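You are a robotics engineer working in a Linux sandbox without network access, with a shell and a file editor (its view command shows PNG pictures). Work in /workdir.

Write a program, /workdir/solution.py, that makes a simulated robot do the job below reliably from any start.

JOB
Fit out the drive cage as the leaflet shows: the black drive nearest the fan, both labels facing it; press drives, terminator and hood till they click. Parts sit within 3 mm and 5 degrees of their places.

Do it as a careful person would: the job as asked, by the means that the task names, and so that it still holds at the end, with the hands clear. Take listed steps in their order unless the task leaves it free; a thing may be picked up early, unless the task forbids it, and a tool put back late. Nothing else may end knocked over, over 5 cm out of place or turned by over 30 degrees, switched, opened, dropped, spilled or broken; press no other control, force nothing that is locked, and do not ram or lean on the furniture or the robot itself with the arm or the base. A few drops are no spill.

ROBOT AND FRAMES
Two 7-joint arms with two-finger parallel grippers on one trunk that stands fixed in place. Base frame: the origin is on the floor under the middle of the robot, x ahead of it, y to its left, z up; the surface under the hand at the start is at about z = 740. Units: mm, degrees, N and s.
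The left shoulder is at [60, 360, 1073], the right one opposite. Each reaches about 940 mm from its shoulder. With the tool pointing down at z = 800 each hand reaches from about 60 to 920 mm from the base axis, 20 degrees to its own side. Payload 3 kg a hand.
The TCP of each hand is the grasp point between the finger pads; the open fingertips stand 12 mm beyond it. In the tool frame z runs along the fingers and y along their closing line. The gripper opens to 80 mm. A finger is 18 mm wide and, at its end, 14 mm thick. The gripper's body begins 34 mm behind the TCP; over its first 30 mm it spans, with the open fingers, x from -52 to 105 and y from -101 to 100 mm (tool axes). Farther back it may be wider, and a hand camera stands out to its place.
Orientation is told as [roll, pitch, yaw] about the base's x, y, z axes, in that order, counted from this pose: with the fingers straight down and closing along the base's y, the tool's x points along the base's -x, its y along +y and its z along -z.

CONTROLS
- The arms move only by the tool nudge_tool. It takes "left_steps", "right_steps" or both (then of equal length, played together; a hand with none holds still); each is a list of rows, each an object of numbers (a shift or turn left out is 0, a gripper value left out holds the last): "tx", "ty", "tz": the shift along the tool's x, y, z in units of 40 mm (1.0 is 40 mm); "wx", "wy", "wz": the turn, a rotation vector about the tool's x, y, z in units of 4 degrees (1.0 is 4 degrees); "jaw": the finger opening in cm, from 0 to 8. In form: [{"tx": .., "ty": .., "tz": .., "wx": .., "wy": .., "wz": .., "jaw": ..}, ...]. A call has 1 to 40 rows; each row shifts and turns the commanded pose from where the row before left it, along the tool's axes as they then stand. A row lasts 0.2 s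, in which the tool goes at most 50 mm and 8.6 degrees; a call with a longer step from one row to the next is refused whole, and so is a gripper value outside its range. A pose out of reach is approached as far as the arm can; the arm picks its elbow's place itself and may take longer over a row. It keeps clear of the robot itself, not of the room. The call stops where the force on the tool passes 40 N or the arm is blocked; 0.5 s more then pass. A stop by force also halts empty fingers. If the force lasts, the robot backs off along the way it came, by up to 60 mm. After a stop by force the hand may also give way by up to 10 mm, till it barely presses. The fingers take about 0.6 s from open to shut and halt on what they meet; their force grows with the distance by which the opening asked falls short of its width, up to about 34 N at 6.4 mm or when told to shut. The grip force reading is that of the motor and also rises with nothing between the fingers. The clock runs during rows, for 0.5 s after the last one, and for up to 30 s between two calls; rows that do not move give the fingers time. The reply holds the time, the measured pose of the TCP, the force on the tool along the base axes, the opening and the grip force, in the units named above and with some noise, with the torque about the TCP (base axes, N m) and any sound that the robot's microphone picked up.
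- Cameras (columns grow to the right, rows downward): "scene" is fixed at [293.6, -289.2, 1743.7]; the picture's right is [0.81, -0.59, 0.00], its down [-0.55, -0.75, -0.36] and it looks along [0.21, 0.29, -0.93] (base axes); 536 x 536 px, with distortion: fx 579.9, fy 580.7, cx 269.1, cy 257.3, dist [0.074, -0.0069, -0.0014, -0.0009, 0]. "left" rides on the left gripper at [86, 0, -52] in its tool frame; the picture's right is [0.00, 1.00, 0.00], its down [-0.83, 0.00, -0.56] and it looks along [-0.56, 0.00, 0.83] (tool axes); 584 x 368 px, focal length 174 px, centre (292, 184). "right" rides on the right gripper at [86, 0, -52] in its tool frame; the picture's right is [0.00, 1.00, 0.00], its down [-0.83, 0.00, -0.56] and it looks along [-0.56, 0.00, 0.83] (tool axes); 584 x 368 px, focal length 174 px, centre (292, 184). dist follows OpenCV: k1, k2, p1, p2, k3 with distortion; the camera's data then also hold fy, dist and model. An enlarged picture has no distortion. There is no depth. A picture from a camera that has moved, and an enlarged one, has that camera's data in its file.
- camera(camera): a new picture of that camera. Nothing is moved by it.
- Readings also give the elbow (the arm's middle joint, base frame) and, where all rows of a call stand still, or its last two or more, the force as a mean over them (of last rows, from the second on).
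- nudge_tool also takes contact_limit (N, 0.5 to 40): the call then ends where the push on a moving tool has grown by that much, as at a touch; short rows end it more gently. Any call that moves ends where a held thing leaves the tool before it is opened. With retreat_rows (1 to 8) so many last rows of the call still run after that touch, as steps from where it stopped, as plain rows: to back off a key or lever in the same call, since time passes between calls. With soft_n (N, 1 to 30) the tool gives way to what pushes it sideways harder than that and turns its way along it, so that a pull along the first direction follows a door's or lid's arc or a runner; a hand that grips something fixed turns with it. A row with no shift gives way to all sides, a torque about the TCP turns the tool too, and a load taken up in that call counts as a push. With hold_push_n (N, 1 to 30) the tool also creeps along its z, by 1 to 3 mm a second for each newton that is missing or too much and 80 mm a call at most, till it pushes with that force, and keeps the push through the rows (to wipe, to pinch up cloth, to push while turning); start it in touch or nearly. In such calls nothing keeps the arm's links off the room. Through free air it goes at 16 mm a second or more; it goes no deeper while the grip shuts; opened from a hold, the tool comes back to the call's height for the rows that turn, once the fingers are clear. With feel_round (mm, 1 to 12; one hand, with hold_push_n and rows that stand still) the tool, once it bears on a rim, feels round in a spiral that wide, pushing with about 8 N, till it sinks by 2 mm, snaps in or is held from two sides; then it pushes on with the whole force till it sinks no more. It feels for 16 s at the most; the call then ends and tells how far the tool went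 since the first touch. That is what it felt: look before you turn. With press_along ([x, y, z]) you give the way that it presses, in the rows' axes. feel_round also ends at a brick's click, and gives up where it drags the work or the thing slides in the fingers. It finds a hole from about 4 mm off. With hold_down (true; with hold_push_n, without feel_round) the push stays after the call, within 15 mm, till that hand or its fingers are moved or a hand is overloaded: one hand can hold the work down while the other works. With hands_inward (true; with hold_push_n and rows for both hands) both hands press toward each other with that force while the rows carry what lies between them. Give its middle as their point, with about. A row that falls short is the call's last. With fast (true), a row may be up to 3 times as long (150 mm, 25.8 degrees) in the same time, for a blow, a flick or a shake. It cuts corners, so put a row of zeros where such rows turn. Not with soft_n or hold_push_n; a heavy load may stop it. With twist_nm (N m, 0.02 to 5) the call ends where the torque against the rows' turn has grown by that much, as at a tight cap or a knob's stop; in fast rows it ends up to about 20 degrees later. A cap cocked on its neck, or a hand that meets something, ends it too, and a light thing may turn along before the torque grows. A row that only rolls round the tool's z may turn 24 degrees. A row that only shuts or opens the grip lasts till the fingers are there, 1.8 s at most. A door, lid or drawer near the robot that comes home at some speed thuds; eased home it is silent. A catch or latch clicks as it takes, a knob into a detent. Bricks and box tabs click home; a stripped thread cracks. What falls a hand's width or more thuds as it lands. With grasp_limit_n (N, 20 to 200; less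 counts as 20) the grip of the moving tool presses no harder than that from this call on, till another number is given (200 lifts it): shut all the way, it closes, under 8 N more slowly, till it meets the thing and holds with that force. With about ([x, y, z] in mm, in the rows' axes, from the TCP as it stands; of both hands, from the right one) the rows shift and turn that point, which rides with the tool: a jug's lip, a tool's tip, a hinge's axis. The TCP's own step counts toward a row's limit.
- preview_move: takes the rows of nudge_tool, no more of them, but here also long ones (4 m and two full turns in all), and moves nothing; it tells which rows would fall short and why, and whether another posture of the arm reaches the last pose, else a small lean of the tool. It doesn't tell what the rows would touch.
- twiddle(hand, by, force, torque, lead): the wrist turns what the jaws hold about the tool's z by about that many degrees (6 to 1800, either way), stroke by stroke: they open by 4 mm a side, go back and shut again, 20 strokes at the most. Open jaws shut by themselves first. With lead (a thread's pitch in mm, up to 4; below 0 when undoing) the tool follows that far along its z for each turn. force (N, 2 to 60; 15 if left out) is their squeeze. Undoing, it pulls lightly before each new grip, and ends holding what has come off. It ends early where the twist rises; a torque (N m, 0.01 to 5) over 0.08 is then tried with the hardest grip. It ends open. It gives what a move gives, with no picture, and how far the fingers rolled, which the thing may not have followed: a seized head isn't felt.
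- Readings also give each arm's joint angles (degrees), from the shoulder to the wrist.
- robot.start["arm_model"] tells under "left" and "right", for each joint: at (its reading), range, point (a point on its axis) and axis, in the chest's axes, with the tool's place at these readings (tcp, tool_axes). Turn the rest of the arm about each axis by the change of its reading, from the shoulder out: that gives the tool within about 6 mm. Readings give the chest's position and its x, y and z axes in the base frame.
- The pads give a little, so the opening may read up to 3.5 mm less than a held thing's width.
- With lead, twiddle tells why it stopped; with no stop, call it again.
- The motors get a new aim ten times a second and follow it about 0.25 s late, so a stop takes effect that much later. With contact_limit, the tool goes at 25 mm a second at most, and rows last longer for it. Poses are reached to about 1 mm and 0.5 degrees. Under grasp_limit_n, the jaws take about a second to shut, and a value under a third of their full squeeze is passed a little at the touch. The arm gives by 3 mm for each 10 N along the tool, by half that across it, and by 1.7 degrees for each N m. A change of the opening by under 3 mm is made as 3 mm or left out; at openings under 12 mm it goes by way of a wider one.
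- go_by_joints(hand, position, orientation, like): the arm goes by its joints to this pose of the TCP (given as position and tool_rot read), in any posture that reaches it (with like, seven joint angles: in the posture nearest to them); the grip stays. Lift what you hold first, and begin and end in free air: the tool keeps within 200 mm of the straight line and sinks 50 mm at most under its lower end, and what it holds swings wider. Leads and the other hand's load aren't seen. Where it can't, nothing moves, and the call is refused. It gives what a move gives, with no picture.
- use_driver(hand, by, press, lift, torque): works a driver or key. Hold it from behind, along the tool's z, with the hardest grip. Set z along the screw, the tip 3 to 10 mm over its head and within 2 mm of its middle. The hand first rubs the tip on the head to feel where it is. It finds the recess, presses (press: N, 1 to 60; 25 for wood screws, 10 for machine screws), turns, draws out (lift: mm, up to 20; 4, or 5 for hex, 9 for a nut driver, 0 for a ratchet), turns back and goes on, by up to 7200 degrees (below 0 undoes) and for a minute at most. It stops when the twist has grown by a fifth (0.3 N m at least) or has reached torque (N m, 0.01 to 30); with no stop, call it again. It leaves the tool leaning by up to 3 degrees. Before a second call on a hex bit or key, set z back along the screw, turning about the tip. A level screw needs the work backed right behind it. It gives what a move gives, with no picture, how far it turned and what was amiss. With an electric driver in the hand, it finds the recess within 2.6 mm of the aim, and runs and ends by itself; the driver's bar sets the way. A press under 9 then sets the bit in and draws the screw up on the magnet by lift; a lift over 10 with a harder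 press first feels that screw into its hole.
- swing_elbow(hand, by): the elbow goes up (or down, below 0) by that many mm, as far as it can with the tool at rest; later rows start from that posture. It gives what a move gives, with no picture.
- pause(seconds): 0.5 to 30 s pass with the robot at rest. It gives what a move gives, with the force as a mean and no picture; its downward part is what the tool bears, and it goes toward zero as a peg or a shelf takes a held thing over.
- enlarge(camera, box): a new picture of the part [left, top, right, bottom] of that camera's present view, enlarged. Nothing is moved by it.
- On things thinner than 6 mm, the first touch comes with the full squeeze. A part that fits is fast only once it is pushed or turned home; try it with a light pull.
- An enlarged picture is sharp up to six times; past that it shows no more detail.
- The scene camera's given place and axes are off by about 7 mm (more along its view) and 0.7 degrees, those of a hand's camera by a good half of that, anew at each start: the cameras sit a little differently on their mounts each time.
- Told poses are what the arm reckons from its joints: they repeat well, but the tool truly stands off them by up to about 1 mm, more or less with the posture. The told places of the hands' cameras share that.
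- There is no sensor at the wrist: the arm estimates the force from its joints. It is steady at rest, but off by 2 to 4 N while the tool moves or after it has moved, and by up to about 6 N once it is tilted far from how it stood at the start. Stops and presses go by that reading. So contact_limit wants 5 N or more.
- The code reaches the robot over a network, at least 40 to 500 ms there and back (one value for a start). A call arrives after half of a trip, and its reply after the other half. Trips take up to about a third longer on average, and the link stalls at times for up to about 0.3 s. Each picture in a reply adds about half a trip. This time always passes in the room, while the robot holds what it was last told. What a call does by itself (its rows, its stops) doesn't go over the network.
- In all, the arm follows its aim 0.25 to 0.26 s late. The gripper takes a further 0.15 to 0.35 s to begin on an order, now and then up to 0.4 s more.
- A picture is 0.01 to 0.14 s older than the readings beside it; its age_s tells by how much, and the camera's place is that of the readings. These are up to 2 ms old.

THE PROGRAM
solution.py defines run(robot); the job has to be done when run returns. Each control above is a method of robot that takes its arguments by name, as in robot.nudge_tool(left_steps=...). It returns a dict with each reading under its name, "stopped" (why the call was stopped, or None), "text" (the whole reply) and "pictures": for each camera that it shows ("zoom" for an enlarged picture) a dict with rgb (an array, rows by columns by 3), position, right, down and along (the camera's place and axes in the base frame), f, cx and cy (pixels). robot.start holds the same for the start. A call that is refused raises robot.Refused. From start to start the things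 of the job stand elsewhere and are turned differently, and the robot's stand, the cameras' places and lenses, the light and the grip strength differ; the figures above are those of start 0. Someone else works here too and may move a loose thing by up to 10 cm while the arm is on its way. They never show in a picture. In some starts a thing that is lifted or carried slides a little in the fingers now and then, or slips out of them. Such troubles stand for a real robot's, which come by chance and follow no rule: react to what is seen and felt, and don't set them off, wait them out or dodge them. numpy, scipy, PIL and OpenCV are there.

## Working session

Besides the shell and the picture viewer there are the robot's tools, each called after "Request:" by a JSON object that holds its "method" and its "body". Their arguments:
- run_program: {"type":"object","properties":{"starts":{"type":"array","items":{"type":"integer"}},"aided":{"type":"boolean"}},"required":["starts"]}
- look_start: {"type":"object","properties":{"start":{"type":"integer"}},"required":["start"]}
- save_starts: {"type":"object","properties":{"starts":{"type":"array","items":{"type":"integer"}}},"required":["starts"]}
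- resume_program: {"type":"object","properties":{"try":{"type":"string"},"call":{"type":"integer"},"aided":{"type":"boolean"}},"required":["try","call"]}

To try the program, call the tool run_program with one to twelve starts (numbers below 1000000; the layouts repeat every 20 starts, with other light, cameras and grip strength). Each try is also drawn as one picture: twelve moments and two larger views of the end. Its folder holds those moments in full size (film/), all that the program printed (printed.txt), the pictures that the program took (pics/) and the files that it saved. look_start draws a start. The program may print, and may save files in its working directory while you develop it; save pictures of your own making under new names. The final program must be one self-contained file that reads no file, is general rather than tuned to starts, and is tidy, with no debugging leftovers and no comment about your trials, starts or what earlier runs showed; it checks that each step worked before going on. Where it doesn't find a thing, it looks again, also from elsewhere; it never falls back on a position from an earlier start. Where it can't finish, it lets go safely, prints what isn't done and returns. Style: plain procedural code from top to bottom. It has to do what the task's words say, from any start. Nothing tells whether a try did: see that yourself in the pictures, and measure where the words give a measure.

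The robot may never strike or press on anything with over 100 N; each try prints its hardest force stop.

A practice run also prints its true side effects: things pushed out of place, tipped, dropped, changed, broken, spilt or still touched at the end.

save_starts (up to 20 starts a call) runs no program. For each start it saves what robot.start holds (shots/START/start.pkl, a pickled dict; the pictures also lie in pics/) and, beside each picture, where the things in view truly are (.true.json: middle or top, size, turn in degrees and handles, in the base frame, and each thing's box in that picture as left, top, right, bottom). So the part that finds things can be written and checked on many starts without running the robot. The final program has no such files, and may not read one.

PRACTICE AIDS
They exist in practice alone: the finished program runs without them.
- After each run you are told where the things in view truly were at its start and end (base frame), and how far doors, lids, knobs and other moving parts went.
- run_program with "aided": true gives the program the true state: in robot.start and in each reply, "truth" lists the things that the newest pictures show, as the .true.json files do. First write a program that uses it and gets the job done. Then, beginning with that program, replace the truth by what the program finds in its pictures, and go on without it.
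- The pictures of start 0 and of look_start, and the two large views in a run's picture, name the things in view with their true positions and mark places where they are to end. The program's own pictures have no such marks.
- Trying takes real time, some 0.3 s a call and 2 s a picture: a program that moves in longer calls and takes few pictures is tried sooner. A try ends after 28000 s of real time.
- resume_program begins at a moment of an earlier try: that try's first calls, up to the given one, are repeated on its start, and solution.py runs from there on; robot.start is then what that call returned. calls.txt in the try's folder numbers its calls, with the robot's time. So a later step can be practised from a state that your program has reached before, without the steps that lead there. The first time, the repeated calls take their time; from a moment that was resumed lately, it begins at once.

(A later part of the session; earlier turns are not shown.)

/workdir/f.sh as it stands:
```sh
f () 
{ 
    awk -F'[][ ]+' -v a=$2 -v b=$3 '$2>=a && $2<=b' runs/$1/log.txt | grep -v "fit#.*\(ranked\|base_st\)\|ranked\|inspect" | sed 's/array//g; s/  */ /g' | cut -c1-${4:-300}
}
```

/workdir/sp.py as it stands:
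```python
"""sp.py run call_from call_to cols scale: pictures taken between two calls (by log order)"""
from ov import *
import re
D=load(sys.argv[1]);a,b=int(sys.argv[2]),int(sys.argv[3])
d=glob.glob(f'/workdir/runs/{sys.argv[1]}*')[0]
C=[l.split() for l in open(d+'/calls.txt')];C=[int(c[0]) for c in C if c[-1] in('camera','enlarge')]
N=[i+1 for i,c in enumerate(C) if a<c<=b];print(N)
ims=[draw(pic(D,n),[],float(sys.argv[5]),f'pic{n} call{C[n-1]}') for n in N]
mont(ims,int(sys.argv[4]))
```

```bash
cd /workdir && . ./f.sh; f 034_start112 0 70 200 | grep -v "fit#" | head -40; f 035_start114 0 45 200| grep -v "fit#";  f 036_start17 0 45 200 | grep -v "fit#"
```

```text
[ 0 0] RESUMED 033_start112 179 rail 4 431.1 431.1
[ 0 431] install =========== rail 4
[ 0 431] seek rail 4
[ 13 468] seek -> err [0.85 1.23 0.66] tilt 24/24 at [ 692. -154. 827.] zrow [ 0.35 -0.19 0.92]
[ 13 468] next_leg -> ('', 'right', 'cost', 10.8, 'w', 4, 'skew', ([18.76, -0. , -0. ]), 'lean', [22, 20], 'to', 'rail holder', ([78.3, 38.1, 9.6, 0. , 0. , -0. ]), 'tool on part', ([ -2. , -6.77, 151
[ 21 496] way_up -> [0. 0.94 0.34]
[ 23 499] jaws -> (0, 0.0)
[ 25 502] jaws -> (np.int64(28), 27.9)
[ 25 502] TROUBLE in pick the fingers missed the rail 4
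[ 25 502] TROUBLE in install the fingers missed the rail 4
[ 25 502] PRINT Trouble: the fingers missed the rail 4.
[ 25 502] install =========== rail 4
[ 25 502] seek rail 4
[ 46 562] REFUSED go_by_joints was refused: it found no way there; nothing moved
[ 46 562] TROUBLE in seek go_by_joints was refused: it found no way there; nothing moved
[ 46 562] TROUBLE in install go_by_joints was refused: it found no way there; nothing moved
[ 46 562] PRINT Trouble: go_by_joints was refused: it found no way there; nothing moved.
[ 46 562] install =========== rail 4
[ 46 562] seek rail 4
[ 67 621] seek -> err [0.16 0.53 0.31] tilt 42/42 at [ 688. -132. 811.] zrow [ 0.64 -0.2 0.74]
[ 67 621] next_leg -> no way
[ 67 621] drag rail 4
[ 67 621] TROUBLE in drag no arm can bring the rail 4 to its place
[ 67 621] TROUBLE in install no arm can bring the rail 4 to its place
[ 67 621] PRINT Trouble: no arm can bring the rail 4 to its place.
[ 67 621] end real 406 clicks 0 MB 244
[ 67 621] PRINT real s 406 pics 16 clicks 0
[ 0 0] RESUMED 033_start114 149 rail 3 264.6 264.6
[ 0 265] install =========== rail 3
[ 0 265] seek rail 3
[ 13 296] seek -> err [ 0.24 -0.83 -0.59] tilt 28/28 at [ 613. -115. 825.] zrow [0.46 0.05 0.89]
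[ 13 296] next_leg -> ('', 'left', 'cost', 15.5, 'w', 4, 'skew', ([14.51, 0. , 0. ]), 'lean', [42, 37], 'to', 'rail holder', ([26.1, 38.1, 9.6, 0. , 0. , -0. ]), 'tool on part', ([ -2. , 12.16, 155.6 
[ 20 326] way_up -> [-0.41 0.41 0.82]
[ 22 328] jaws -> (0, 3.1)
[ 23 333] pick -> ('left', 'w', 2.4, 'F', [-0.3, 1.0, -0.8], ([ -2. , 11.34, 154.25, 0. , -36.52, -90. ]), 'sag', 2, [41, 38, 9, 89, -49, 54, 74])
[ 25 340] measure -> err [-0.92 0.11 0.49] tilt 3/3 at [584. 167. 998.] zrow [-0.04 -0.02 1. ]
[ 31 352] measure -> err [-1.19 -0.18 -0.52] tilt 1/1 at [584. 166. 865.] zrow [-0.02 0. 1. ]
[ 34 355] align -> (([-0.1 , -0.1 , 44.14, -0.05, 0.09, 0.17]), 'sag', 21, [-17, 40, 42, 89, -10, 93, -155])
[ 35 359] nudge left 22 7 F [0.0, -0.5, 2.3] w 2.4 z 906.3 TOUCH 
[ 35 359] sink -> 0.3
[ 35 359] insert -> [ 0.36 0.12 0.35 -0.06 0.01 0.23]
[ 37 361] jaws -> (14.4, 14.3)
[ 38 363] next_leg -> ('', 'right', 'cost', 0.7, 'w', 4, 'skew', ([-0., 0., -0.]), 'lean', [5, 5], 'to', 'cage', ([-51.1, -25. , 20. , 0. , 0. , 0. ]), 'tool on part', ([ -2. , 0. , 141.74, 0. , 5. , 
[ 0 0] RESUMED 032_start17 238 rail 3 516.7 516.7
[ 0 517] install =========== rail 3
[ 0 517] seek rail 3
[ 12 551] seek -> err [ 1.72 -1.57 0.27] tilt 19/19 at [554. -80. 830.] zrow [ 0.32 -0.02 0.95]
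[ 12 551] next_leg -> ('', 'left', 'cost', 7.0, 'w', 4, 'skew', ([ 7.96, -0. , 0. ]), 'lean', [19, 2], 'to', 'rail holder', ([26.1, 38.1, 9.6, 0. , 0. , -0. ]), 'tool on part', ([ -2. , -10.84, 149.42
[ 21 577] way_up -> [0. 0.57 0.82]
[ 23 580] jaws -> (0, 3.4)
[ 24 584] pick -> ('left', 'w', 3.1, 'F', [3.5, -0.9, -1.2], ([ -2. , -11.08, 146.23, 0. , -2.19, -90. ]), 'sag', 24, [4, 35, 47, 102, -44, 58, 31])
[ 26 591] measure -> err [-0.25 -0.18 1.45] tilt 1/1 at [535. 167. 999.] zrow [-0. 0.01 1. ]
[ 32 603] measure -> err [-0.23 0.63 1.65] tilt 0/0 at [536. 166. 867.] zrow [-0. -0. 1.]
[ 33 604] align -> (([-0.17, -0.11, 44.35, -0.08, 0.24, -0.24]), 'sag', 83, [-60, 44, 87, 130, -50, 62, -125])
[ 34 609] nudge left 22 7 F [0.8, 0.5, -0.4] w 3.1 z 897.8 TOUCH 
[ 34 609] sink -> 1.0
[ 34 609] insert -> [ 0.19 -0.11 0.95 -0.08 0.24 -0.24]
[ 36 611] jaws -> (15.1, 14.9)
[ 37 613] next_leg -> ('', 'left', 'cost', 0.0, 'w', 4, 'skew', ([0., 0., 0.]), 'lean', [0, 0], 'to', 'cage', ([ 51.1, -25. , 20. , 0. , 0. , 180. ]), 'tool on part', ([ -2., 0., 141., 0., -0., 90.]))
[ 44 628] way_up -> [0. 0. 1.]
```

```bash
cd /workdir && . ./f.sh; grep "ranked\|inspect" runs/033_start113/log.txt | sed 's/  */ /g' | cut -c1-330 | head -12; f 033_start120 262 285 200; python3 sp.py 033_start113 69 88 3 1
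```

```text
[ 26 39] ranked -> (3, [(0.78, 'err [-1.48 1.23 0.97] tilt 7/7 at [ 445. -'), (0.78, 'err [-1.48 1.23 0.97] tilt 7/7 at [ 445. -'), (0.11, 'err [57.88 5.53 -0.09] tilt 7/7 at [ 504. -')])
[ 33 52] ranked -> (3, [(0.86, 'err [-1.09 1.07 -1.02] tilt 8/7 at [ 445. -'), (0.86, 'err [-1.09 1.06 -1.03] tilt 8/7 at [ 445. -'), (-0.01, 'err [ 2.86 -8.13 -9.26] tilt 164/7 at [ 449.')])
[ 33 52] ranked -> (4, [(0.86, 'err [-1.1 1.06 -1.03] tilt 8/7 at [ 445. -'), (0.86, 'err [-1.1 1.06 -1.03] tilt 8/7 at [ 445. -'), (0.4, 'err [ 1.52 0.96 -19.54] tilt 172/7 at [ 4'), (0.39, 'err [ 1.54 0.99 -19.53] tilt 172/7 at [ 4')])
[ 33 52] inspect -> True
[ 74 128] ranked -> (11, [(0.23, 'err [15.46 48.86 -2.76] tilt 3/0 at [592. 41'), (0.17, 'err [-57.54 -77.66 55.69] tilt 6/79 at [536'), (0.13, 'err [-61.27 -45.47 55.03] tilt 3/79 at [533'), (0.12, 'err [ 171.01 -176.9 55.03] tilt 6/79 at [')])
[ 78 137] ranked -> (20, [(0.11, 'err [ 191.68 -209.47 -5.84] tilt 92/79 at '), (0.1, 'err [-58.03 8.65 -8.5 ] tilt 89/79 at [53'), (0.1, 'err [-18.48 -44.84 50.95] tilt 5/79 at [576'), (0.09, 'err [-71.98 12.62 -10.39] tilt 90/79 at [52')])
[ 88 164] ranked -> (16, [(0.16, 'err [11.05 48.94 -0.21] tilt 3/0 at [588. 41'), (0.13, 'err [ 6.16 -36.04 116.2 ] tilt 38/0 at [561'), (0.12, 'err [ 12.89 -34.04 88.5 ] tilt 134/0 at [56'), (0.09, 'err [ -20.47 -307.14 55.84] tilt 10/79 at ')])
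[162 314] ranked -> (11, [(0.2, 'err [-50.93 7.96 57.24] tilt 15/79 at [54'), (0.14, 'err [182.91 -78.61 -14.97] tilt 9/0 at [759.'), (0.13, 'err [-57.99 -41.59 53.65] tilt 6/79 at [536'), (0.11, 'err [-57.22 -37.06 49.12] tilt 6/79 at [537')])
[167 324] ranked -> (20, [(0.16, 'err [-11.49 -24.84 44.7 ] tilt 8/79 at [583'), (0.15, 'err [ -9.41 -13.54 46.04] tilt 9/79 at [585'), (0.12, 'err [-10.43 -17.65 49.17] tilt 7/79 at [584'), (0.12, 'err [209.81 -80.27 -75.08] tilt 92/0 at [786')])
[177 349] ranked -> (16, [(0.04, 'err [-36.19 103.92 -13.55] tilt 3/0 at [490.'), (0.04, 'err [-26.24 -99.85 -12.73] tilt 4/0 at [ 508'), (0.02, 'err [ -7.39 205.67 58.41] tilt 1/79 at [587'), (-0.02, 'err [-30.4 31.47 180.44] tilt 135/79 at [5')])
[179 362] ranked -> (11, [(0.22, 'err [-14.58 70.28 -13.99] tilt 7/0 at [561.'), (0.19, 'err [-50.31 11.46 57.86] tilt 12/79 at [54'), (0.14, 'err [185.09 -78.83 -13.33] tilt 9/0 at [761.'), (0.12, 'err [-58.85 -36.15 47.92] tilt 5/79 at [535')])
[183 371] ranked -> (20, [(0.14, 'err [ -9.41 -13.02 46.2 ] tilt 9/79 at [585'), (0.13, 'err [-10.69 -20.05 43.95] tilt 7/79 at [583'), (0.13, 'err [-10.79 -19.35 46.49] tilt 7/79 at [583'), (0.12, 'err [210.86 -79.58 -76.68] tilt 93/0 at [787')])
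[262 557] way_up -> [0.57 0. 0.82]
[265 565] pick -> ('left', 'w', 32.6, 'F', [-1.6, 0.2, -2.4], ([ 10.94, 0. , 84.64, 0. , -62.02, 180. ]), 'sag', 0, [15, 68, 10, 51, 21, 78, 67])
[268 575] fit#103 measure rail pic69 f=174 share=0.74 d= [-3.11 0.02 -0.38 3.7 -0.71 -0.64]
[268 575] fit#104 measure rail pic69 f=174 share=0.79 d= [ -2. -1.75 0.01 3.8 0.03 -10.45]
[268 575] fit#105 measure rail pic69 f=174 share=0.83 d= [ -1.66 -2.1 0.21 3.84 -0.02 -12.22]
[268 575] measure -> err [-0.23 -1.92 -0.33] tilt 4/4 at [ 595. 264. 1002.] zrow [0.01 0.06 1. ]
[272 586] fit#106 measure rail pic70 f=174 share=0.71 d= [-0.14 0.08 0.14 -0.1 0.03 -0.96]
[272 586] fit#107 measure rail pic70 f=174 share=0.76 d= [ 0.69 -1.31 0.36 -0.13 0.26 -7.47]
[272 586] fit#108 measure rail pic70 f=174 share=0.78 d= [ 1.14 -1.82 0.59 -0.11 0.2 -9.89]
[272 586] measure -> err [-0.31 -1.75 -0.37] tilt 0/0 at [593. 268. 868.] zrow [-0. 0. 1.]
[274 589] align -> (([ 0.29, -0.12, 43.44, 0.2 , 0.17, -0.01]), 'sag', 1, [-19, 23, 12, 128, 76, 60, -150])
[275 591] nudge left 22 7 F [0.3, -0.3, 1.1] w 32.6 z 866.9 TOUCH 
[275 591] sink -> 31.5
[277 593] fit#110 measure rail pic71 f=174 share=0.70 d= [-0.29 -0.44 0.08 -0.19 0.15 -0.88]
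[277 593] fit#111 measure rail pic71 f=174 share=0.76 d= [ 0.9 -2.29 0.65 -0.15 0.2 -9.48]
[277 593] fit#112 measure rail pic71 f=174 share=0.78 d= [ 1.41 -2.76 0.83 -0.12 0.21 -11.61]
[277 593] measure -> err [-0.71 -0.73 0.75] tilt 0/0 at [594. 267. 867.] zrow [0. 0. 1.]
[280 597] align -> (([ 0.28, 0.03, 43.46, 0.03, 0.07, -0.02]), 'sag', 2, [-19, 22, 13, 129, 78, 59, -150])
[281 599] nudge left 22 7 F [2.0, 0.4, 1.3] w 32.6 z 866.3 TOUCH 
[281 599] sink -> 31.2
[283 601] fit#114 measure rail pic72 f=174 share=0.68 d= [-0.22 -0.32 -0.2 -0.28 0.3 -0.78]
[283 601] fit#115 measure rail pic72 f=174 share=0.74 d= [ 0.7 -1.87 0.09 -0.25 0.59 -7.82]
[283 601] fit#116 measure rail pic72 f=174 share=0.76 d= [ 1.29 -2.47 0.46 -0.23 0.42 -10.7 ]
[283 601] measure -> err [-0.36 -1.06 0.29] tilt 0/0 at [594. 267. 867.] zrow [-0.01 0. 1. ]
[285 603] align -> (([ 0.02, -0.08, 43.78, 0.23, 0.05, 0.09]), 'sag', 1, [-19, 23, 12, 128, 76, 60, -150])
[29, 30, 31, 32, 33, 34]
```

View /workdir/v/m.png

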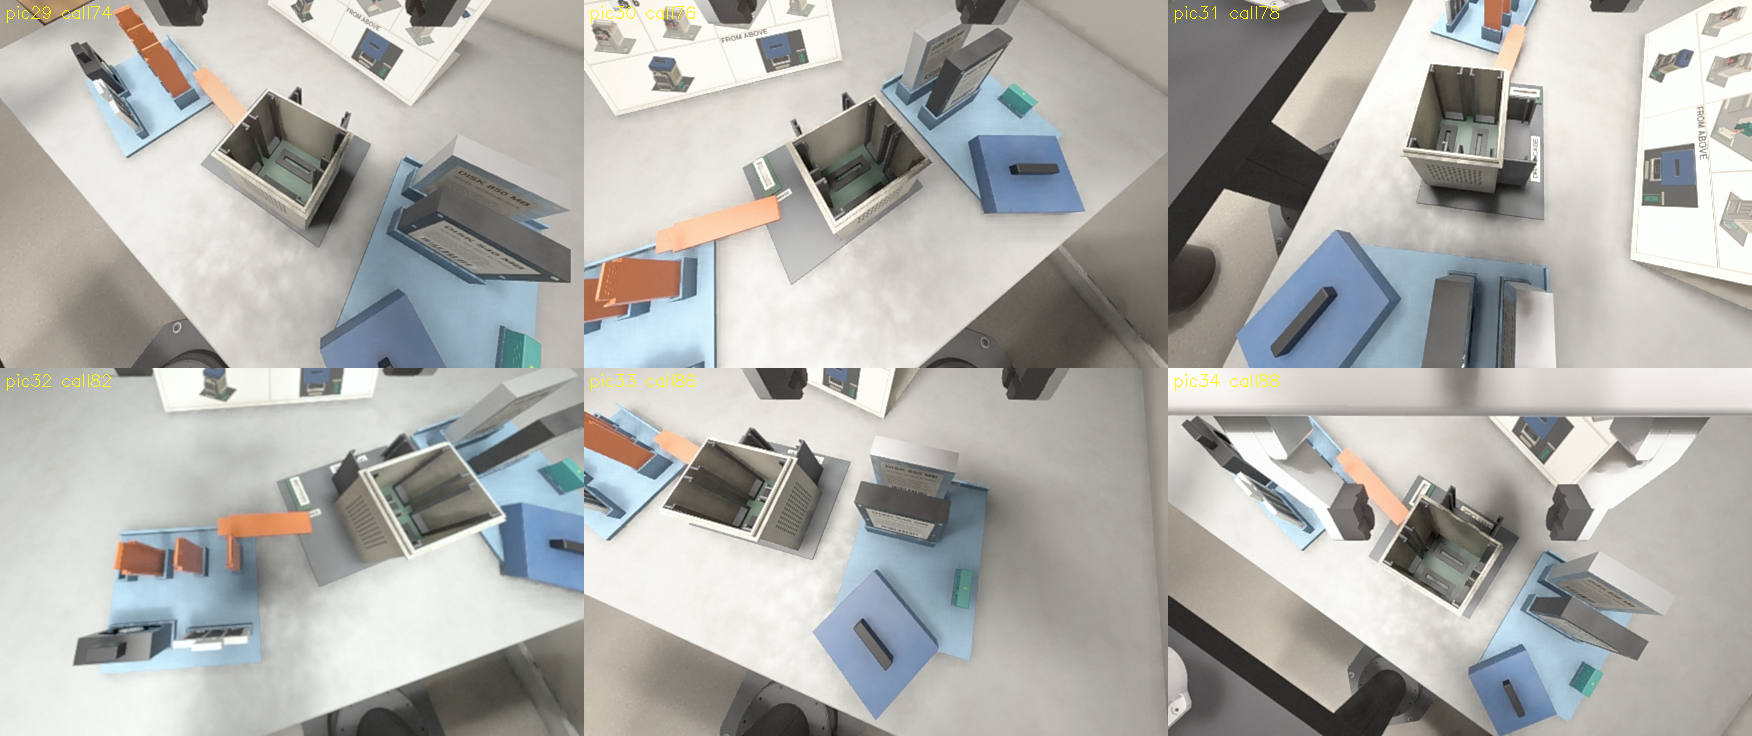

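```bash
cd /workdir && ls && wc -l p?_*.py && cat build.py && cat hooks.py
```

```text
CANDS
RESUME
__pycache__
bak020
bak_c6a
bak_c7a
bak_c8a
build.py
c1.py
c2.py
c3.py
c4.py
c5.py
c6.py
c7.py
crop.py
d1.py
d2.py
d3.py
d4.py
d5.py
d6.py
debug.py
dev.py
dg.py
e.py
e1.py
e10.py
e11.py
e12.py
e2.py
e3.py
e9.py
ed.py
f.sh
fit1.py
fit2.py
fit3.py
fit4.py
found_a.pkl
found_b.pkl
geo.py
hooks.py
lg.py
loc.py
lost.pkl
lost.py
main.py
mm.sh
models.py
mont.py
mv.py
o1.txt
o2.txt
ov.py
p1_shapes.py
p2_vision.py
p3_motion.py
p4_plan.py
p5_job.py
pics
q1.py
q2.py
q3.py
r1.py
r2.py
refit.py
rk.py
rp.py
runs
shots
solution.py
sp.py
st.py
start0
t.py
t2.py
t3.py
t4.py
t5.py
t6.py
tp.py
tp2.py
tp3.py
tp4.py
tr.py
truth.py
tv.py
tv2.py
tv3.py
tv4.py
v
vis.py
w1.py
w2.py
w3.py
x1.pkl
x2.pkl
x3.pkl
x4.pkl
  258 p1_shapes.py
  280 p2_vision.py
  253 p3_motion.py
  494 p4_plan.py
  309 p5_job.py
 1594 total
import sys
src=''.join(open(f'/workdir/{f}').read() for f in('p1_shapes.py','p2_vision.py','p3_motion.py','p4_plan.py','p5_job.py'))
open('/workdir/main.py','w').write(src)
open('/workdir/solution.py','w').write(src+(open('/workdir/debug.py').read() if sys.argv[1]=='dev' else ''))
compile(open('/workdir/solution.py').read(),'solution.py','exec')
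def _snap(tag):
    pickle.dump(copy.deepcopy(dict(ARMS=ARMS, WORLD=WORLD, BASE=BASE, CLICKED=CLICKED, HINTS=HINTS, keep={k: NOW.get(k) for k in ("clicks", "wall", "back")})), open(f"state_{DBG['calls']}.pkl", "wb")); return tag
def _sag(h): return "sag", round(posture(h, tool(h))[0][2] - NOW[h + "_elbow"][2]), np.array(NOW[h + "_joint angles"]).round().astype(int).tolist()
_trace("best_match", None, lambda r, shape, g, *a, **k: (_name(shape), len(g), None if r[0] is None else _st(r[0]), round(float(r[1]), 2)), 1)
_trace("calibrate", lambda h: h, lambda r, h: (untwist(ARMS[h]["mount"]), _st(WORLD["cage"]), NOW.get("residual")))
_trace("take_stock", lambda h, n, a: n)
_trace("discover", lambda h, n, *a: n)
def _tru(name, pose):
    TN = {'rail':'guide rail','fan':'fan cassette','filter':'dust filter','terminator':'terminator','hood':'cage hood','black drive':'black disk drive','silver drive':'silver disk drive'}
    c = outline(name, pose).mean(0); T = [t for t in NOW.get("truth") or [] if t["name"] == TN[kind(name)] and "centre" in t]
    if not T: return "no truth"
    t = min(T, key=lambda t: np.linalg.norm(c - t["centre"]))
    return f"err {c - t['centre']} tilt {np.degrees(np.arccos(np.clip(pose[2, 2], -1, 1))):.0f}/{t.get('tilt')} at {c.round()} zrow {pose[2, :3]}"
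_trace("seek", lambda n: n, lambda r, n: _tru(n, WORLD[n]))
_trace("inspect", None, lambda r, n, p: r)
_trace("ranked", None, lambda r, n, g, *a: (len(g), [(round(float(x), 2), _tru(n, p)[:44]) for p, x in r[:4]]), 1)
_trace("drag", lambda n: n, lambda r, n: _tru(n, WORLD[n]))
_trace("way_up", None, lambda r, *a: r)
_trace("next_leg", None, lambda r, n, g: _snap("no way") if not r[0] else (_snap(""), r[0]["hand"], "cost", round(float(r[0]["cost"]), 1), "w", round(float(r[0]["width"])), "skew", untwist(inv(r[0]["after"]) @ r[0]["before"])[3:], "lean", [round(float(np.degrees(np.arccos(np.clip(-(p @ r[0]["after"])[2, 2], -1, 1))))) for p in (WORLD[n], pose_of(r[1][0]) @ r[1][1])], "to", r[1][0], _st(r[1][1]), "tool on part", _st(r[0]["after"] @ DOWN)))
_trace("measure", None, lambda r, h, b, s: _tru(ARMS[h]["held"], tool(h) @ ARMS[h]["grip"]))
_trace("straighten", None, lambda r, h: _sag(h)) if 0 else None
_trace("put_back", lambda h: h)
_trace("install", lambda n, *a: _snap("=========== " + n))
_trace("pick", None, lambda r, n, w, g: (lambda h: (h, "w", NOW[h + "_width"], "F", NOW[h + "_force"], _st(inv(ARMS[h]["grip"]) @ DOWN), *_sag(h)))(w["hand"]))
_trace("align", None, lambda r, h, b, s: (untwist(inv(pose_of(b) @ s) @ tool(h) @ ARMS[h]["grip"]), *_sag(h)))
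_trace("insert", None, lambda r, h, b, s: untwist(inv(pose_of(b) @ s) @ tool(h) @ ARMS[h]["grip"]))
_trace("press", None, lambda r, h, *a: (untwist(inv(WORLD["cage"] @ SEATS[ARMS[h]["held"]]) @ tool(h) @ ARMS[h]["grip"]), NOW[h + "_force"]))
_trace("bear", None, lambda r, h, f: (np.round(NOW[h + "_force"] - f, 1), round(f[2]), untwist(inv(ARMS[h]["goal"]) @ tool(h) @ ARMS[h]["grip"])))
_trace("seated", None, lambda r, *a: r)
_trace("sink", None, lambda r, *a: round(r, 1))
FRAC = (.7, 1.05)
# ---- practice drops: /workdir/DROPS holds a python expression -> set of names, given rng
if os.path.exists("/workdir/DROPS"):
    _follow, _insert, _wake = follow, insert, wake
    def wake(robot):
        _wake(robot)
        DBG["rng"] = rng = np.random.default_rng(int(abs(hash(tuple(np.round(robot.start["pictures"]["left"]["position"], 2)))) % 2**31))
        DBG["drops"] = set(eval(open("/workdir/DROPS").read(), dict(globals(), rng=rng))); L("DROPS", DBG["drops"])
    def insert(hand, base, seat):
        if ARMS[hand]["held"] in DBG.get("drops", ()):
            DBG["drops"].remove(ARMS[hand]["held"]); DBG["frac"] = DBG["rng"].uniform(*FRAC)
        return _insert(hand, base, seat)
    def follow(hand, poses, jaw=None, **o):
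        if DBG.get("frac") and ARMS[hand]["held"]:
            k = min(int(DBG.pop("frac") * len(poses)), len(poses)); L("DROP at row", k, "of", len(poses))
            poses = (list(poses) + [poses[-1]] * 4)[:k + 4]; arm = ARMS[hand]
            for first in range(0, len(poses), 40):
                batch = poses[first:first + 40]
                rows = [dict(zip(("tx", "ty", "tz", "wx", "wy", "wz"), (untwist(inv(a) @ b) / (40, 40, 40, 4, 4, 4)).tolist())) for a, b in zip([arm["aim"]] + batch, batch)]
                if first <= k - 1 < first + 40: rows[k - 1 - first]["jaw"] = min(arm["width"] / 10 + .8, 8)
                st = call("nudge_tool", **{hand + "_steps": rows})["stopped"]; arm["aim"] = tool(hand) if st else batch[-1]
                if st: break
            return _follow(hand, [arm["aim"]], 0)
        return _follow(hand, poses, jaw, **o)

if os.path.exists("/workdir/ONLY"):
    _fit_out = fit_out
    def fit_out(to_do):
        to_do[:] = eval(open("/workdir/ONLY").read()); return _fit_out(to_do)
import builtins, warnings
warnings.filterwarnings("ignore", message="Gimbal")
def print(*a):
    L("PRINT", *a)
    if not str(a[0]).startswith("Trouble"): builtins.print(*a)
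def restore(path):
    NOW.update(robot.start, robot=robot); S = pickle.load(open(path, "rb"))
    for h in ARMS: ARMS[h]["aim"] = tool(h)
    for k in ("WORLD", "BASE", "HINTS"): globals()[k].update(S[k])
    CLICKED.update(S["CLICKED"]); NOW.update(S["keep"])
    for h in ARMS: ARMS[h].update({k: v for k, v in S["ARMS"][h].items() if k != "aim"})
_glide = glide
def glide(hand, poses, jaw=None):
    try: _glide(hand, poses, jaw)
    except Trouble as e:
        if "arrive" in str(e): L("GLIDE", hand, "want", _st(poses[-1] @ DOWN), "is", _st(tool(hand) @ DOWN), NOW[hand + "_joint angles"], NOW[hand + "_force"], posture(hand, poses[-1])[2:], NOW["text"][:300])
        raise
if os.path.exists("/workdir/DROPS"):
    _attempt = attempt; DBG["fails"] = {}
    def attempt(step, *a):
        if _attempt(step, *a): return True
        if a[0] in ARMS: return False
        DBG["fails"][a[0]] = DBG["fails"].get(a[0], 0) + 1
        if DBG["fails"][a[0]] >= (2 if "drive" in a[0] else 5): L("GIVEUP", a[0]); return True
        return False
_trace("jaws", None, lambda r, h, o: (o, r))
```

```bash
cd /workdir && cat p1_shapes.py
```

```text
"""Fit out the drive cage: rails, silver drive, black drive, fan, filter, terminator, hood.

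Every thing is a small set of bevelled blocks. Its pose is found by laying the edges of these blocks on the
edges in the hand cameras' pictures. Poses are 4 x 4 matrices in the base frame; units are mm, degrees and N.
"""
import functools
import itertools

import cv2
import numpy as np
from scipy.optimize import least_squares, linear_sum_assignment
from scipy.spatial.transform import Rotation

# ---------------------------------------------------------------------------------------------- poses


def frame(at=(0, 0, 0), angles=(0, 0, 0)):
    pose = np.eye(4)
    pose[:3, :3] = Rotation.from_euler("xyz", angles, degrees=True).as_matrix()
    pose[:3, 3] = at
    return pose


def twist(step):
    """The pose for a shift and a rotation vector."""
    pose = frame(step[:3])
    pose[:3, :3] = Rotation.from_rotvec(step[3:], degrees=True).as_matrix()
    return pose


def untwist(pose):
    return np.r_[pose[:3, 3], Rotation.from_matrix(pose[:3, :3]).as_rotvec(degrees=True)]


def raised(pose, by, up=(0, 0, 1)):
    return frame(np.multiply(by, up)) @ pose


def carry(pose, points):
    points = np.asarray(points, float)
    return points @ pose[..., :3, :3].swapaxes(-1, -2) + (pose[:, None, :3, 3] if pose.ndim > 2 else pose[:3, 3])


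def unit(vectors):
    return vectors / np.maximum(np.linalg.norm(vectors, axis=-1, keepdims=True), 1e-9)


def dot(first, second):
    return (first * second).sum(-1, keepdims=True)


def wrap(angle):
    return (angle + 180) % 360 - 180


def heading(pose):
    return np.degrees(np.arctan2(pose[..., 1, 0], pose[..., 0, 0]))


inv = np.linalg.inv
DOWN, HALF_TURN = frame(angles=(0, 180, 0)), frame(angles=(0, 0, 180))
LOT = np.random.default_rng(0)

# --------------------------------------------------------------------------------------------- shapes

TABLE = 740.0
GREY, SLATE, CREAM, WHITE = (175, 175, 175), (85, 85, 90), (190, 186, 165), (210, 207, 195)
GREEN, STEEL, ORANGE, BLACK = (60, 85, 68), (105, 135, 155), (150, 78, 42), (50, 50, 51)
SILVER, TEAL, NAVY, PAPER = (185, 185, 185), (75, 145, 130), (85, 110, 155), (235, 232, 225)
MESH, BOARD = (120, 121, 124), (48, 115, 66)


def block(x, y, z, colour, bevel=(0, 0, 0, 0), rise=0):
    """A box; over its top `rise` mm the sides at x[0], x[1], y[0] and y[1] draw in by `bevel`."""
    inset = [*(bevel[:2] if x[0] < x[1] else bevel[1::-1]), *(bevel[2:] if y[0] < y[1] else bevel[:1:-1])]
    body = [[*sorted(x), *sorted(y), z[0], z[1] - rise, 0, 0, 0, 0, *colour]]
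    return body + ([[*sorted(x), *sorted(y), z[1] - rise, z[1], *inset, *colour]] if rise else [])


def slab(size, z, colour, at=(0, 0)):
    return block(at[0] + np.array([-.5, .5]) * size[0], at[1] + np.array([-.5, .5]) * size[1], z, colour)


def walls(outer, inner, z, colour, at=(0, 0), bevel=0, rise=0):
    (x, y), (a, b), (c, d) = at, np.divide(outer, 2), np.divide(inner, 2)
    blocks = []
    for s in (-1, 1):
        blocks += block((x + s * c, x + s * a), (y - b, y + b), z, colour, (0, bevel, bevel, bevel), rise)
        blocks += block((x - a, x + a), (y + s * d, y + s * b), z, colour, (bevel, bevel, 0, bevel), rise)
    return blocks


def cage_blocks():
    """The origin is on the table under the middle of the drive well; the fan is towards -y."""
    blocks = slab((220, 178), (0, 6), SLATE, (25, -32)) + slab((111.2, 94), (6, 12), GREEN)
    blocks += walls((117.3, 100), (111.2, 93.8), (6, 144.9), CREAM, bevel=1.3, rise=2)
    blocks += walls((124.2, 107), (116, 99), (133.8, 136.8), CREAM)
    for bay in (-25, 25):
        blocks += walls((64.7, 25.7), (47, 8), (12, 19.2), SLATE, (0, bay + 5.2))
        for s, t in itertools.product((-1, 1), (-1, 1)):
            blocks += block((s * 44.5, s * 55.6), (bay + t * 16.9, bay + t * 19.7), (12, 143.9), SLATE,
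                            (0, 0, 1.2, 0), 2)
            blocks += block((s * 44.5, s * 47), (bay + t * 14.4, bay + t * 16.9), (12, 143.9), SLATE,
                            (0, 1.2, 0, 0), 2)
    for s in (-1, 1):
        blocks += block((s * 40.4, s * 43.6), (-50, -93.3), (6, 109.7), SLATE, (1.25, 0, 0, 0), 2)
        for y, bevel in (((-50, -54.6), (0, 1.25)), ((-80.3, -83.5), (1, 1)), ((-90.1, -93.3), (1.25, 0))):
            blocks += block((s * 35.6, s * 40.4), y, (44.7, 109.7), SLATE, (0, 0, *bevel), 2)
    blocks += block((-40.4, 40.4), (-93.3, -50), (39, 44.7), SLATE)
    blocks += slab((26, 61.8), (6, 11.5), GREEN, (108.2, -87))
    blocks += walls((14.7, 48.9), (8, 42.2), (11.5, 21.5), WHITE, (108.2, -87))
    return blocks + slab((70.3, 13.2), (6, 6.3), WHITE, (0, -108)) + slab((44.2, 8.2), (6, 6.3), WHITE, (108.2, -46.9))


def rail_holder_blocks():
    blocks = slab((210.3, 180), (0, 8.6), STEEL) + block((-103.2, 103.2), (85.4, 89.1), (8.6, 26.9), STEEL)
    for x in (-78.3, -26.1, 26.1, 78.3):
        blocks += walls((14.9, 39.9), (10.1, 35.2), (8.6, 43.2), STEEL, (x, 38.1))
    blocks += walls((87.4, 32.1), (83, 27.7), (8.6, 23.1), STEEL, (-52.2, -50.2))
    return blocks + walls((87.4, 12.6), (83, 8.2), (8.6, 31.1), STEEL, (52.2, -50.2))


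def drive_holder_blocks():
    blocks = slab((200, 250.5), (0, 8.2), STEEL) + block((-98.2, 98.2), (120.7, 124.4), (8.2, 26.2), STEEL)
    for y in (24.1, 84.3):
        blocks += walls((109.1, 33.5), (104.2, 28.4), (8.2, 48.7), STEEL, (-30.1, y))
    return blocks + walls((16.7, 51.3), (7.8, 42.6), (8.2, 17.7), STEEL, (72.2, -40.1))


def rail_blocks():
    """The groove opens towards +x."""
    blocks = block((-4, 0), (-13.4, 13.4), (0, 146), ORANGE, (0, 2.2, 1.4, 1.4), 3.6)
    for s in (-1, 1):
        blocks += block((-4, 4), (s * 13.4, s * 16.5), (0, 127.8), ORANGE, (0, 0, 2, 0), 2.3)
    return blocks


def drive_blocks(colour):
    """The label faces -y; the plug hangs below the origin."""
    return (slab((101.6, 26), (0, 147), colour) + block((-39.1, 39.1), (-13.1, -13), (33.8, 134), PAPER)
            + block((-44, 44), (13, 13.1), (4, 74), BOARD) + slab((46, 7), (-7, 0), BLACK, (0, 5.2)))


def filter_blocks():
    blocks = slab((80, 6), (0, 7), WHITE) + slab((80, 6), (73, 80), WHITE) + slab((29.6, 5.7), (80, 102), WHITE)
    for x, width in ((-36.5, 7), (-11, 2), (11, 2), (36.5, 7)):
        blocks += slab((width, 6), (7, 73), WHITE, (x, 0))
    return blocks + slab((66, 4), (7, 73), MESH)


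def solid(blocks):
    """The faces of the blocks as planes, and points along the edges that stand out, with their directions."""
    rows = np.array(blocks, float)
    corners = np.array([[(b[i] + k * (1 - 2 * i) * b[6 + i], b[2 + j] + k * (1 - 2 * j) * b[8 + j], b[4 + k])
                         for k, j, i in itertools.product((0, 1), repeat=3)] for b in rows])
    normals = np.zeros((len(rows), 6, 3))
    for side in range(6):
        normals[:, side, side // 2] = 2 * (side % 2) - 1
    normals[:, :4, 2] = rows[:, 6:10] / (rows[:, 5] - rows[:, 4])[:, None]
    normals = unit(normals)
    shape = dict(normals=normals, offsets=np.einsum("bfc,bkc->bfk", normals, corners).max(2), colours=rows[:, 10:],
                 lows=corners.min(1), highs=corners.max(1), low=corners.min((0, 1)), high=corners.max((0, 1)))
    points, along = [], []
    for box, (a, bit) in itertools.product(corners, itertools.product(range(8), (1, 2, 4))):
        edge = box[a | bit] - box[a]
        length = np.linalg.norm(edge)
        if length > 1.2:
            count = max(1, int(length / (1.5 + length / 60)))
            points += [box[a] + edge * (i + .5) / count for i in range(count)]
            along += [edge / length] * count
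    points, along = np.array(points), np.array(along)
    u = unit(np.cross(along, (.37, .51, .77)))
    buried = sum(distance(shape, points + .03 * (np.cos(a) * u + np.sin(a) * np.cross(along, u))) < 0
                 for a in np.arange(24) * np.pi / 12)
    return dict(shape, points=points[buried < 12], along=along[buried < 12])


def distance(shape, points):
    """About how far the points lie outside the shape."""
    above = shape["normals"].transpose(1, 0, 2) @ points.T - shape["offsets"].T[:, :, None]
    return above.max(0).min(0)


@functools.cache
def gripper(opening):
    """The hand with its camera and fingers, in the tool frame; all but the fingers with some room to spare."""
    blocks = (block((-57, -25), (-23, 23), (-83, -42), GREY)
              + block((25, 80), (-9, 9), (-108, -67), GREY) + block((69, 113), (-19, 19), (-91, -46), GREY)
              + slab((100, 100), (-250, -105), GREY) + slab((64, 204), (-148, -105), GREY))
    return solid(blocks + hand_blocks(opening, 0))


def hand_blocks(opening, margin):
    """The palm and the fingers, which show in the hand camera's pictures."""
    blocks = slab((54, 208), (-105, -33), GREY)
    for s in (-1, 1):
        pad = s * (opening / 2 - margin / 3)
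        blocks += block((-9 - margin, 9 + margin), (pad, s * (opening / 2 + 14.5 + margin)), (-10, 12 + margin), BLACK)
        blocks += block((-10.5 - margin, 10.5 + margin), (pad + s * 6, s * (opening / 2 + 29 + margin)), (-36, -8), GREY,
                        (0, 0, 0, 13), 16)
    return blocks


SHAPES = {
    "cage": solid(cage_blocks()),
    "rail holder": solid(rail_holder_blocks()),
    "drive holder": solid(drive_holder_blocks()),
    "rail": solid(rail_blocks()),
    "silver drive": solid(drive_blocks(SILVER)),
    "black drive": solid(drive_blocks(BLACK)),
    "fan": solid(slab((80.4, 25.2), (0, 79.3), BLACK) + slab((29.8, 10.9), (79.3, 101.5), BLACK)),
    "filter": solid(filter_blocks()),
    "terminator": solid(slab((15, 47.1), (0, 30.6), TEAL) + slab((5.7, 39.7), (-6.2, 0), SILVER)),
    "hood": solid(walls((124, 106.8), (118, 100.8), (0, 32), NAVY) + slab((124, 106.8), (32, 34.3), NAVY)
                  + slab((58.2, 11.8), (34.3, 53.6), BLACK)),
}


STOCK = {
    "rail holder": {**{f"rail {i + 1}": frame((x, 38.1, 9.6), (0, 0, 180 * (x > 0)))
                       for i, x in enumerate((-78.3, -26.1, 26.1, 78.3))},
                    "fan": frame((-52.2, -50.2, 9.6)), "filter": frame((52.2, -50.2, 9.6))},
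    "drive holder": {"silver drive": frame((-30.1, 84.3, 17.6)), "black drive": frame((-30.1, 24.1, 17.6)),
                     "terminator": frame((72.2, -40.1, 19.4)), "hood": frame((-30, -65, 9.4))},
}


def joined(pieces):
    """One shape made of several, each with its pose."""
    normals = [shape["normals"] @ pose[:3, :3].T for shape, pose in pieces]
    points = np.concatenate([carry(pose, shape["points"]) for shape, pose in pieces])
    return dict(normals=np.concatenate(normals), points=points, low=points.min(0), high=points.max(0),
                offsets=np.concatenate([shape["offsets"] + n @ pose[:3, 3] for n, (shape, pose) in zip(normals, pieces)]),
                along=np.concatenate([shape["along"] @ pose[:3, :3].T for shape, pose in pieces]),
                colours=np.concatenate([shape["colours"] for shape, _ in pieces]))


def kind(name):
    return name.rstrip(" 1234")


def shape_of(name):
    return SHAPES[kind(name)]


def standing(pose, height=TABLE):
    """The pose, set upright at this height."""
    return frame((*pose[:2, 3], height), (0, 0, heading(pose)))


def middle_of(shape):
    return (shape["low"] + shape["high"]) / 2


def outline(name, pose):
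    """The corners of the box round a thing."""
    return carry(pose, list(itertools.product(*zip(shape_of(name)["low"], shape_of(name)["high"]))))
```

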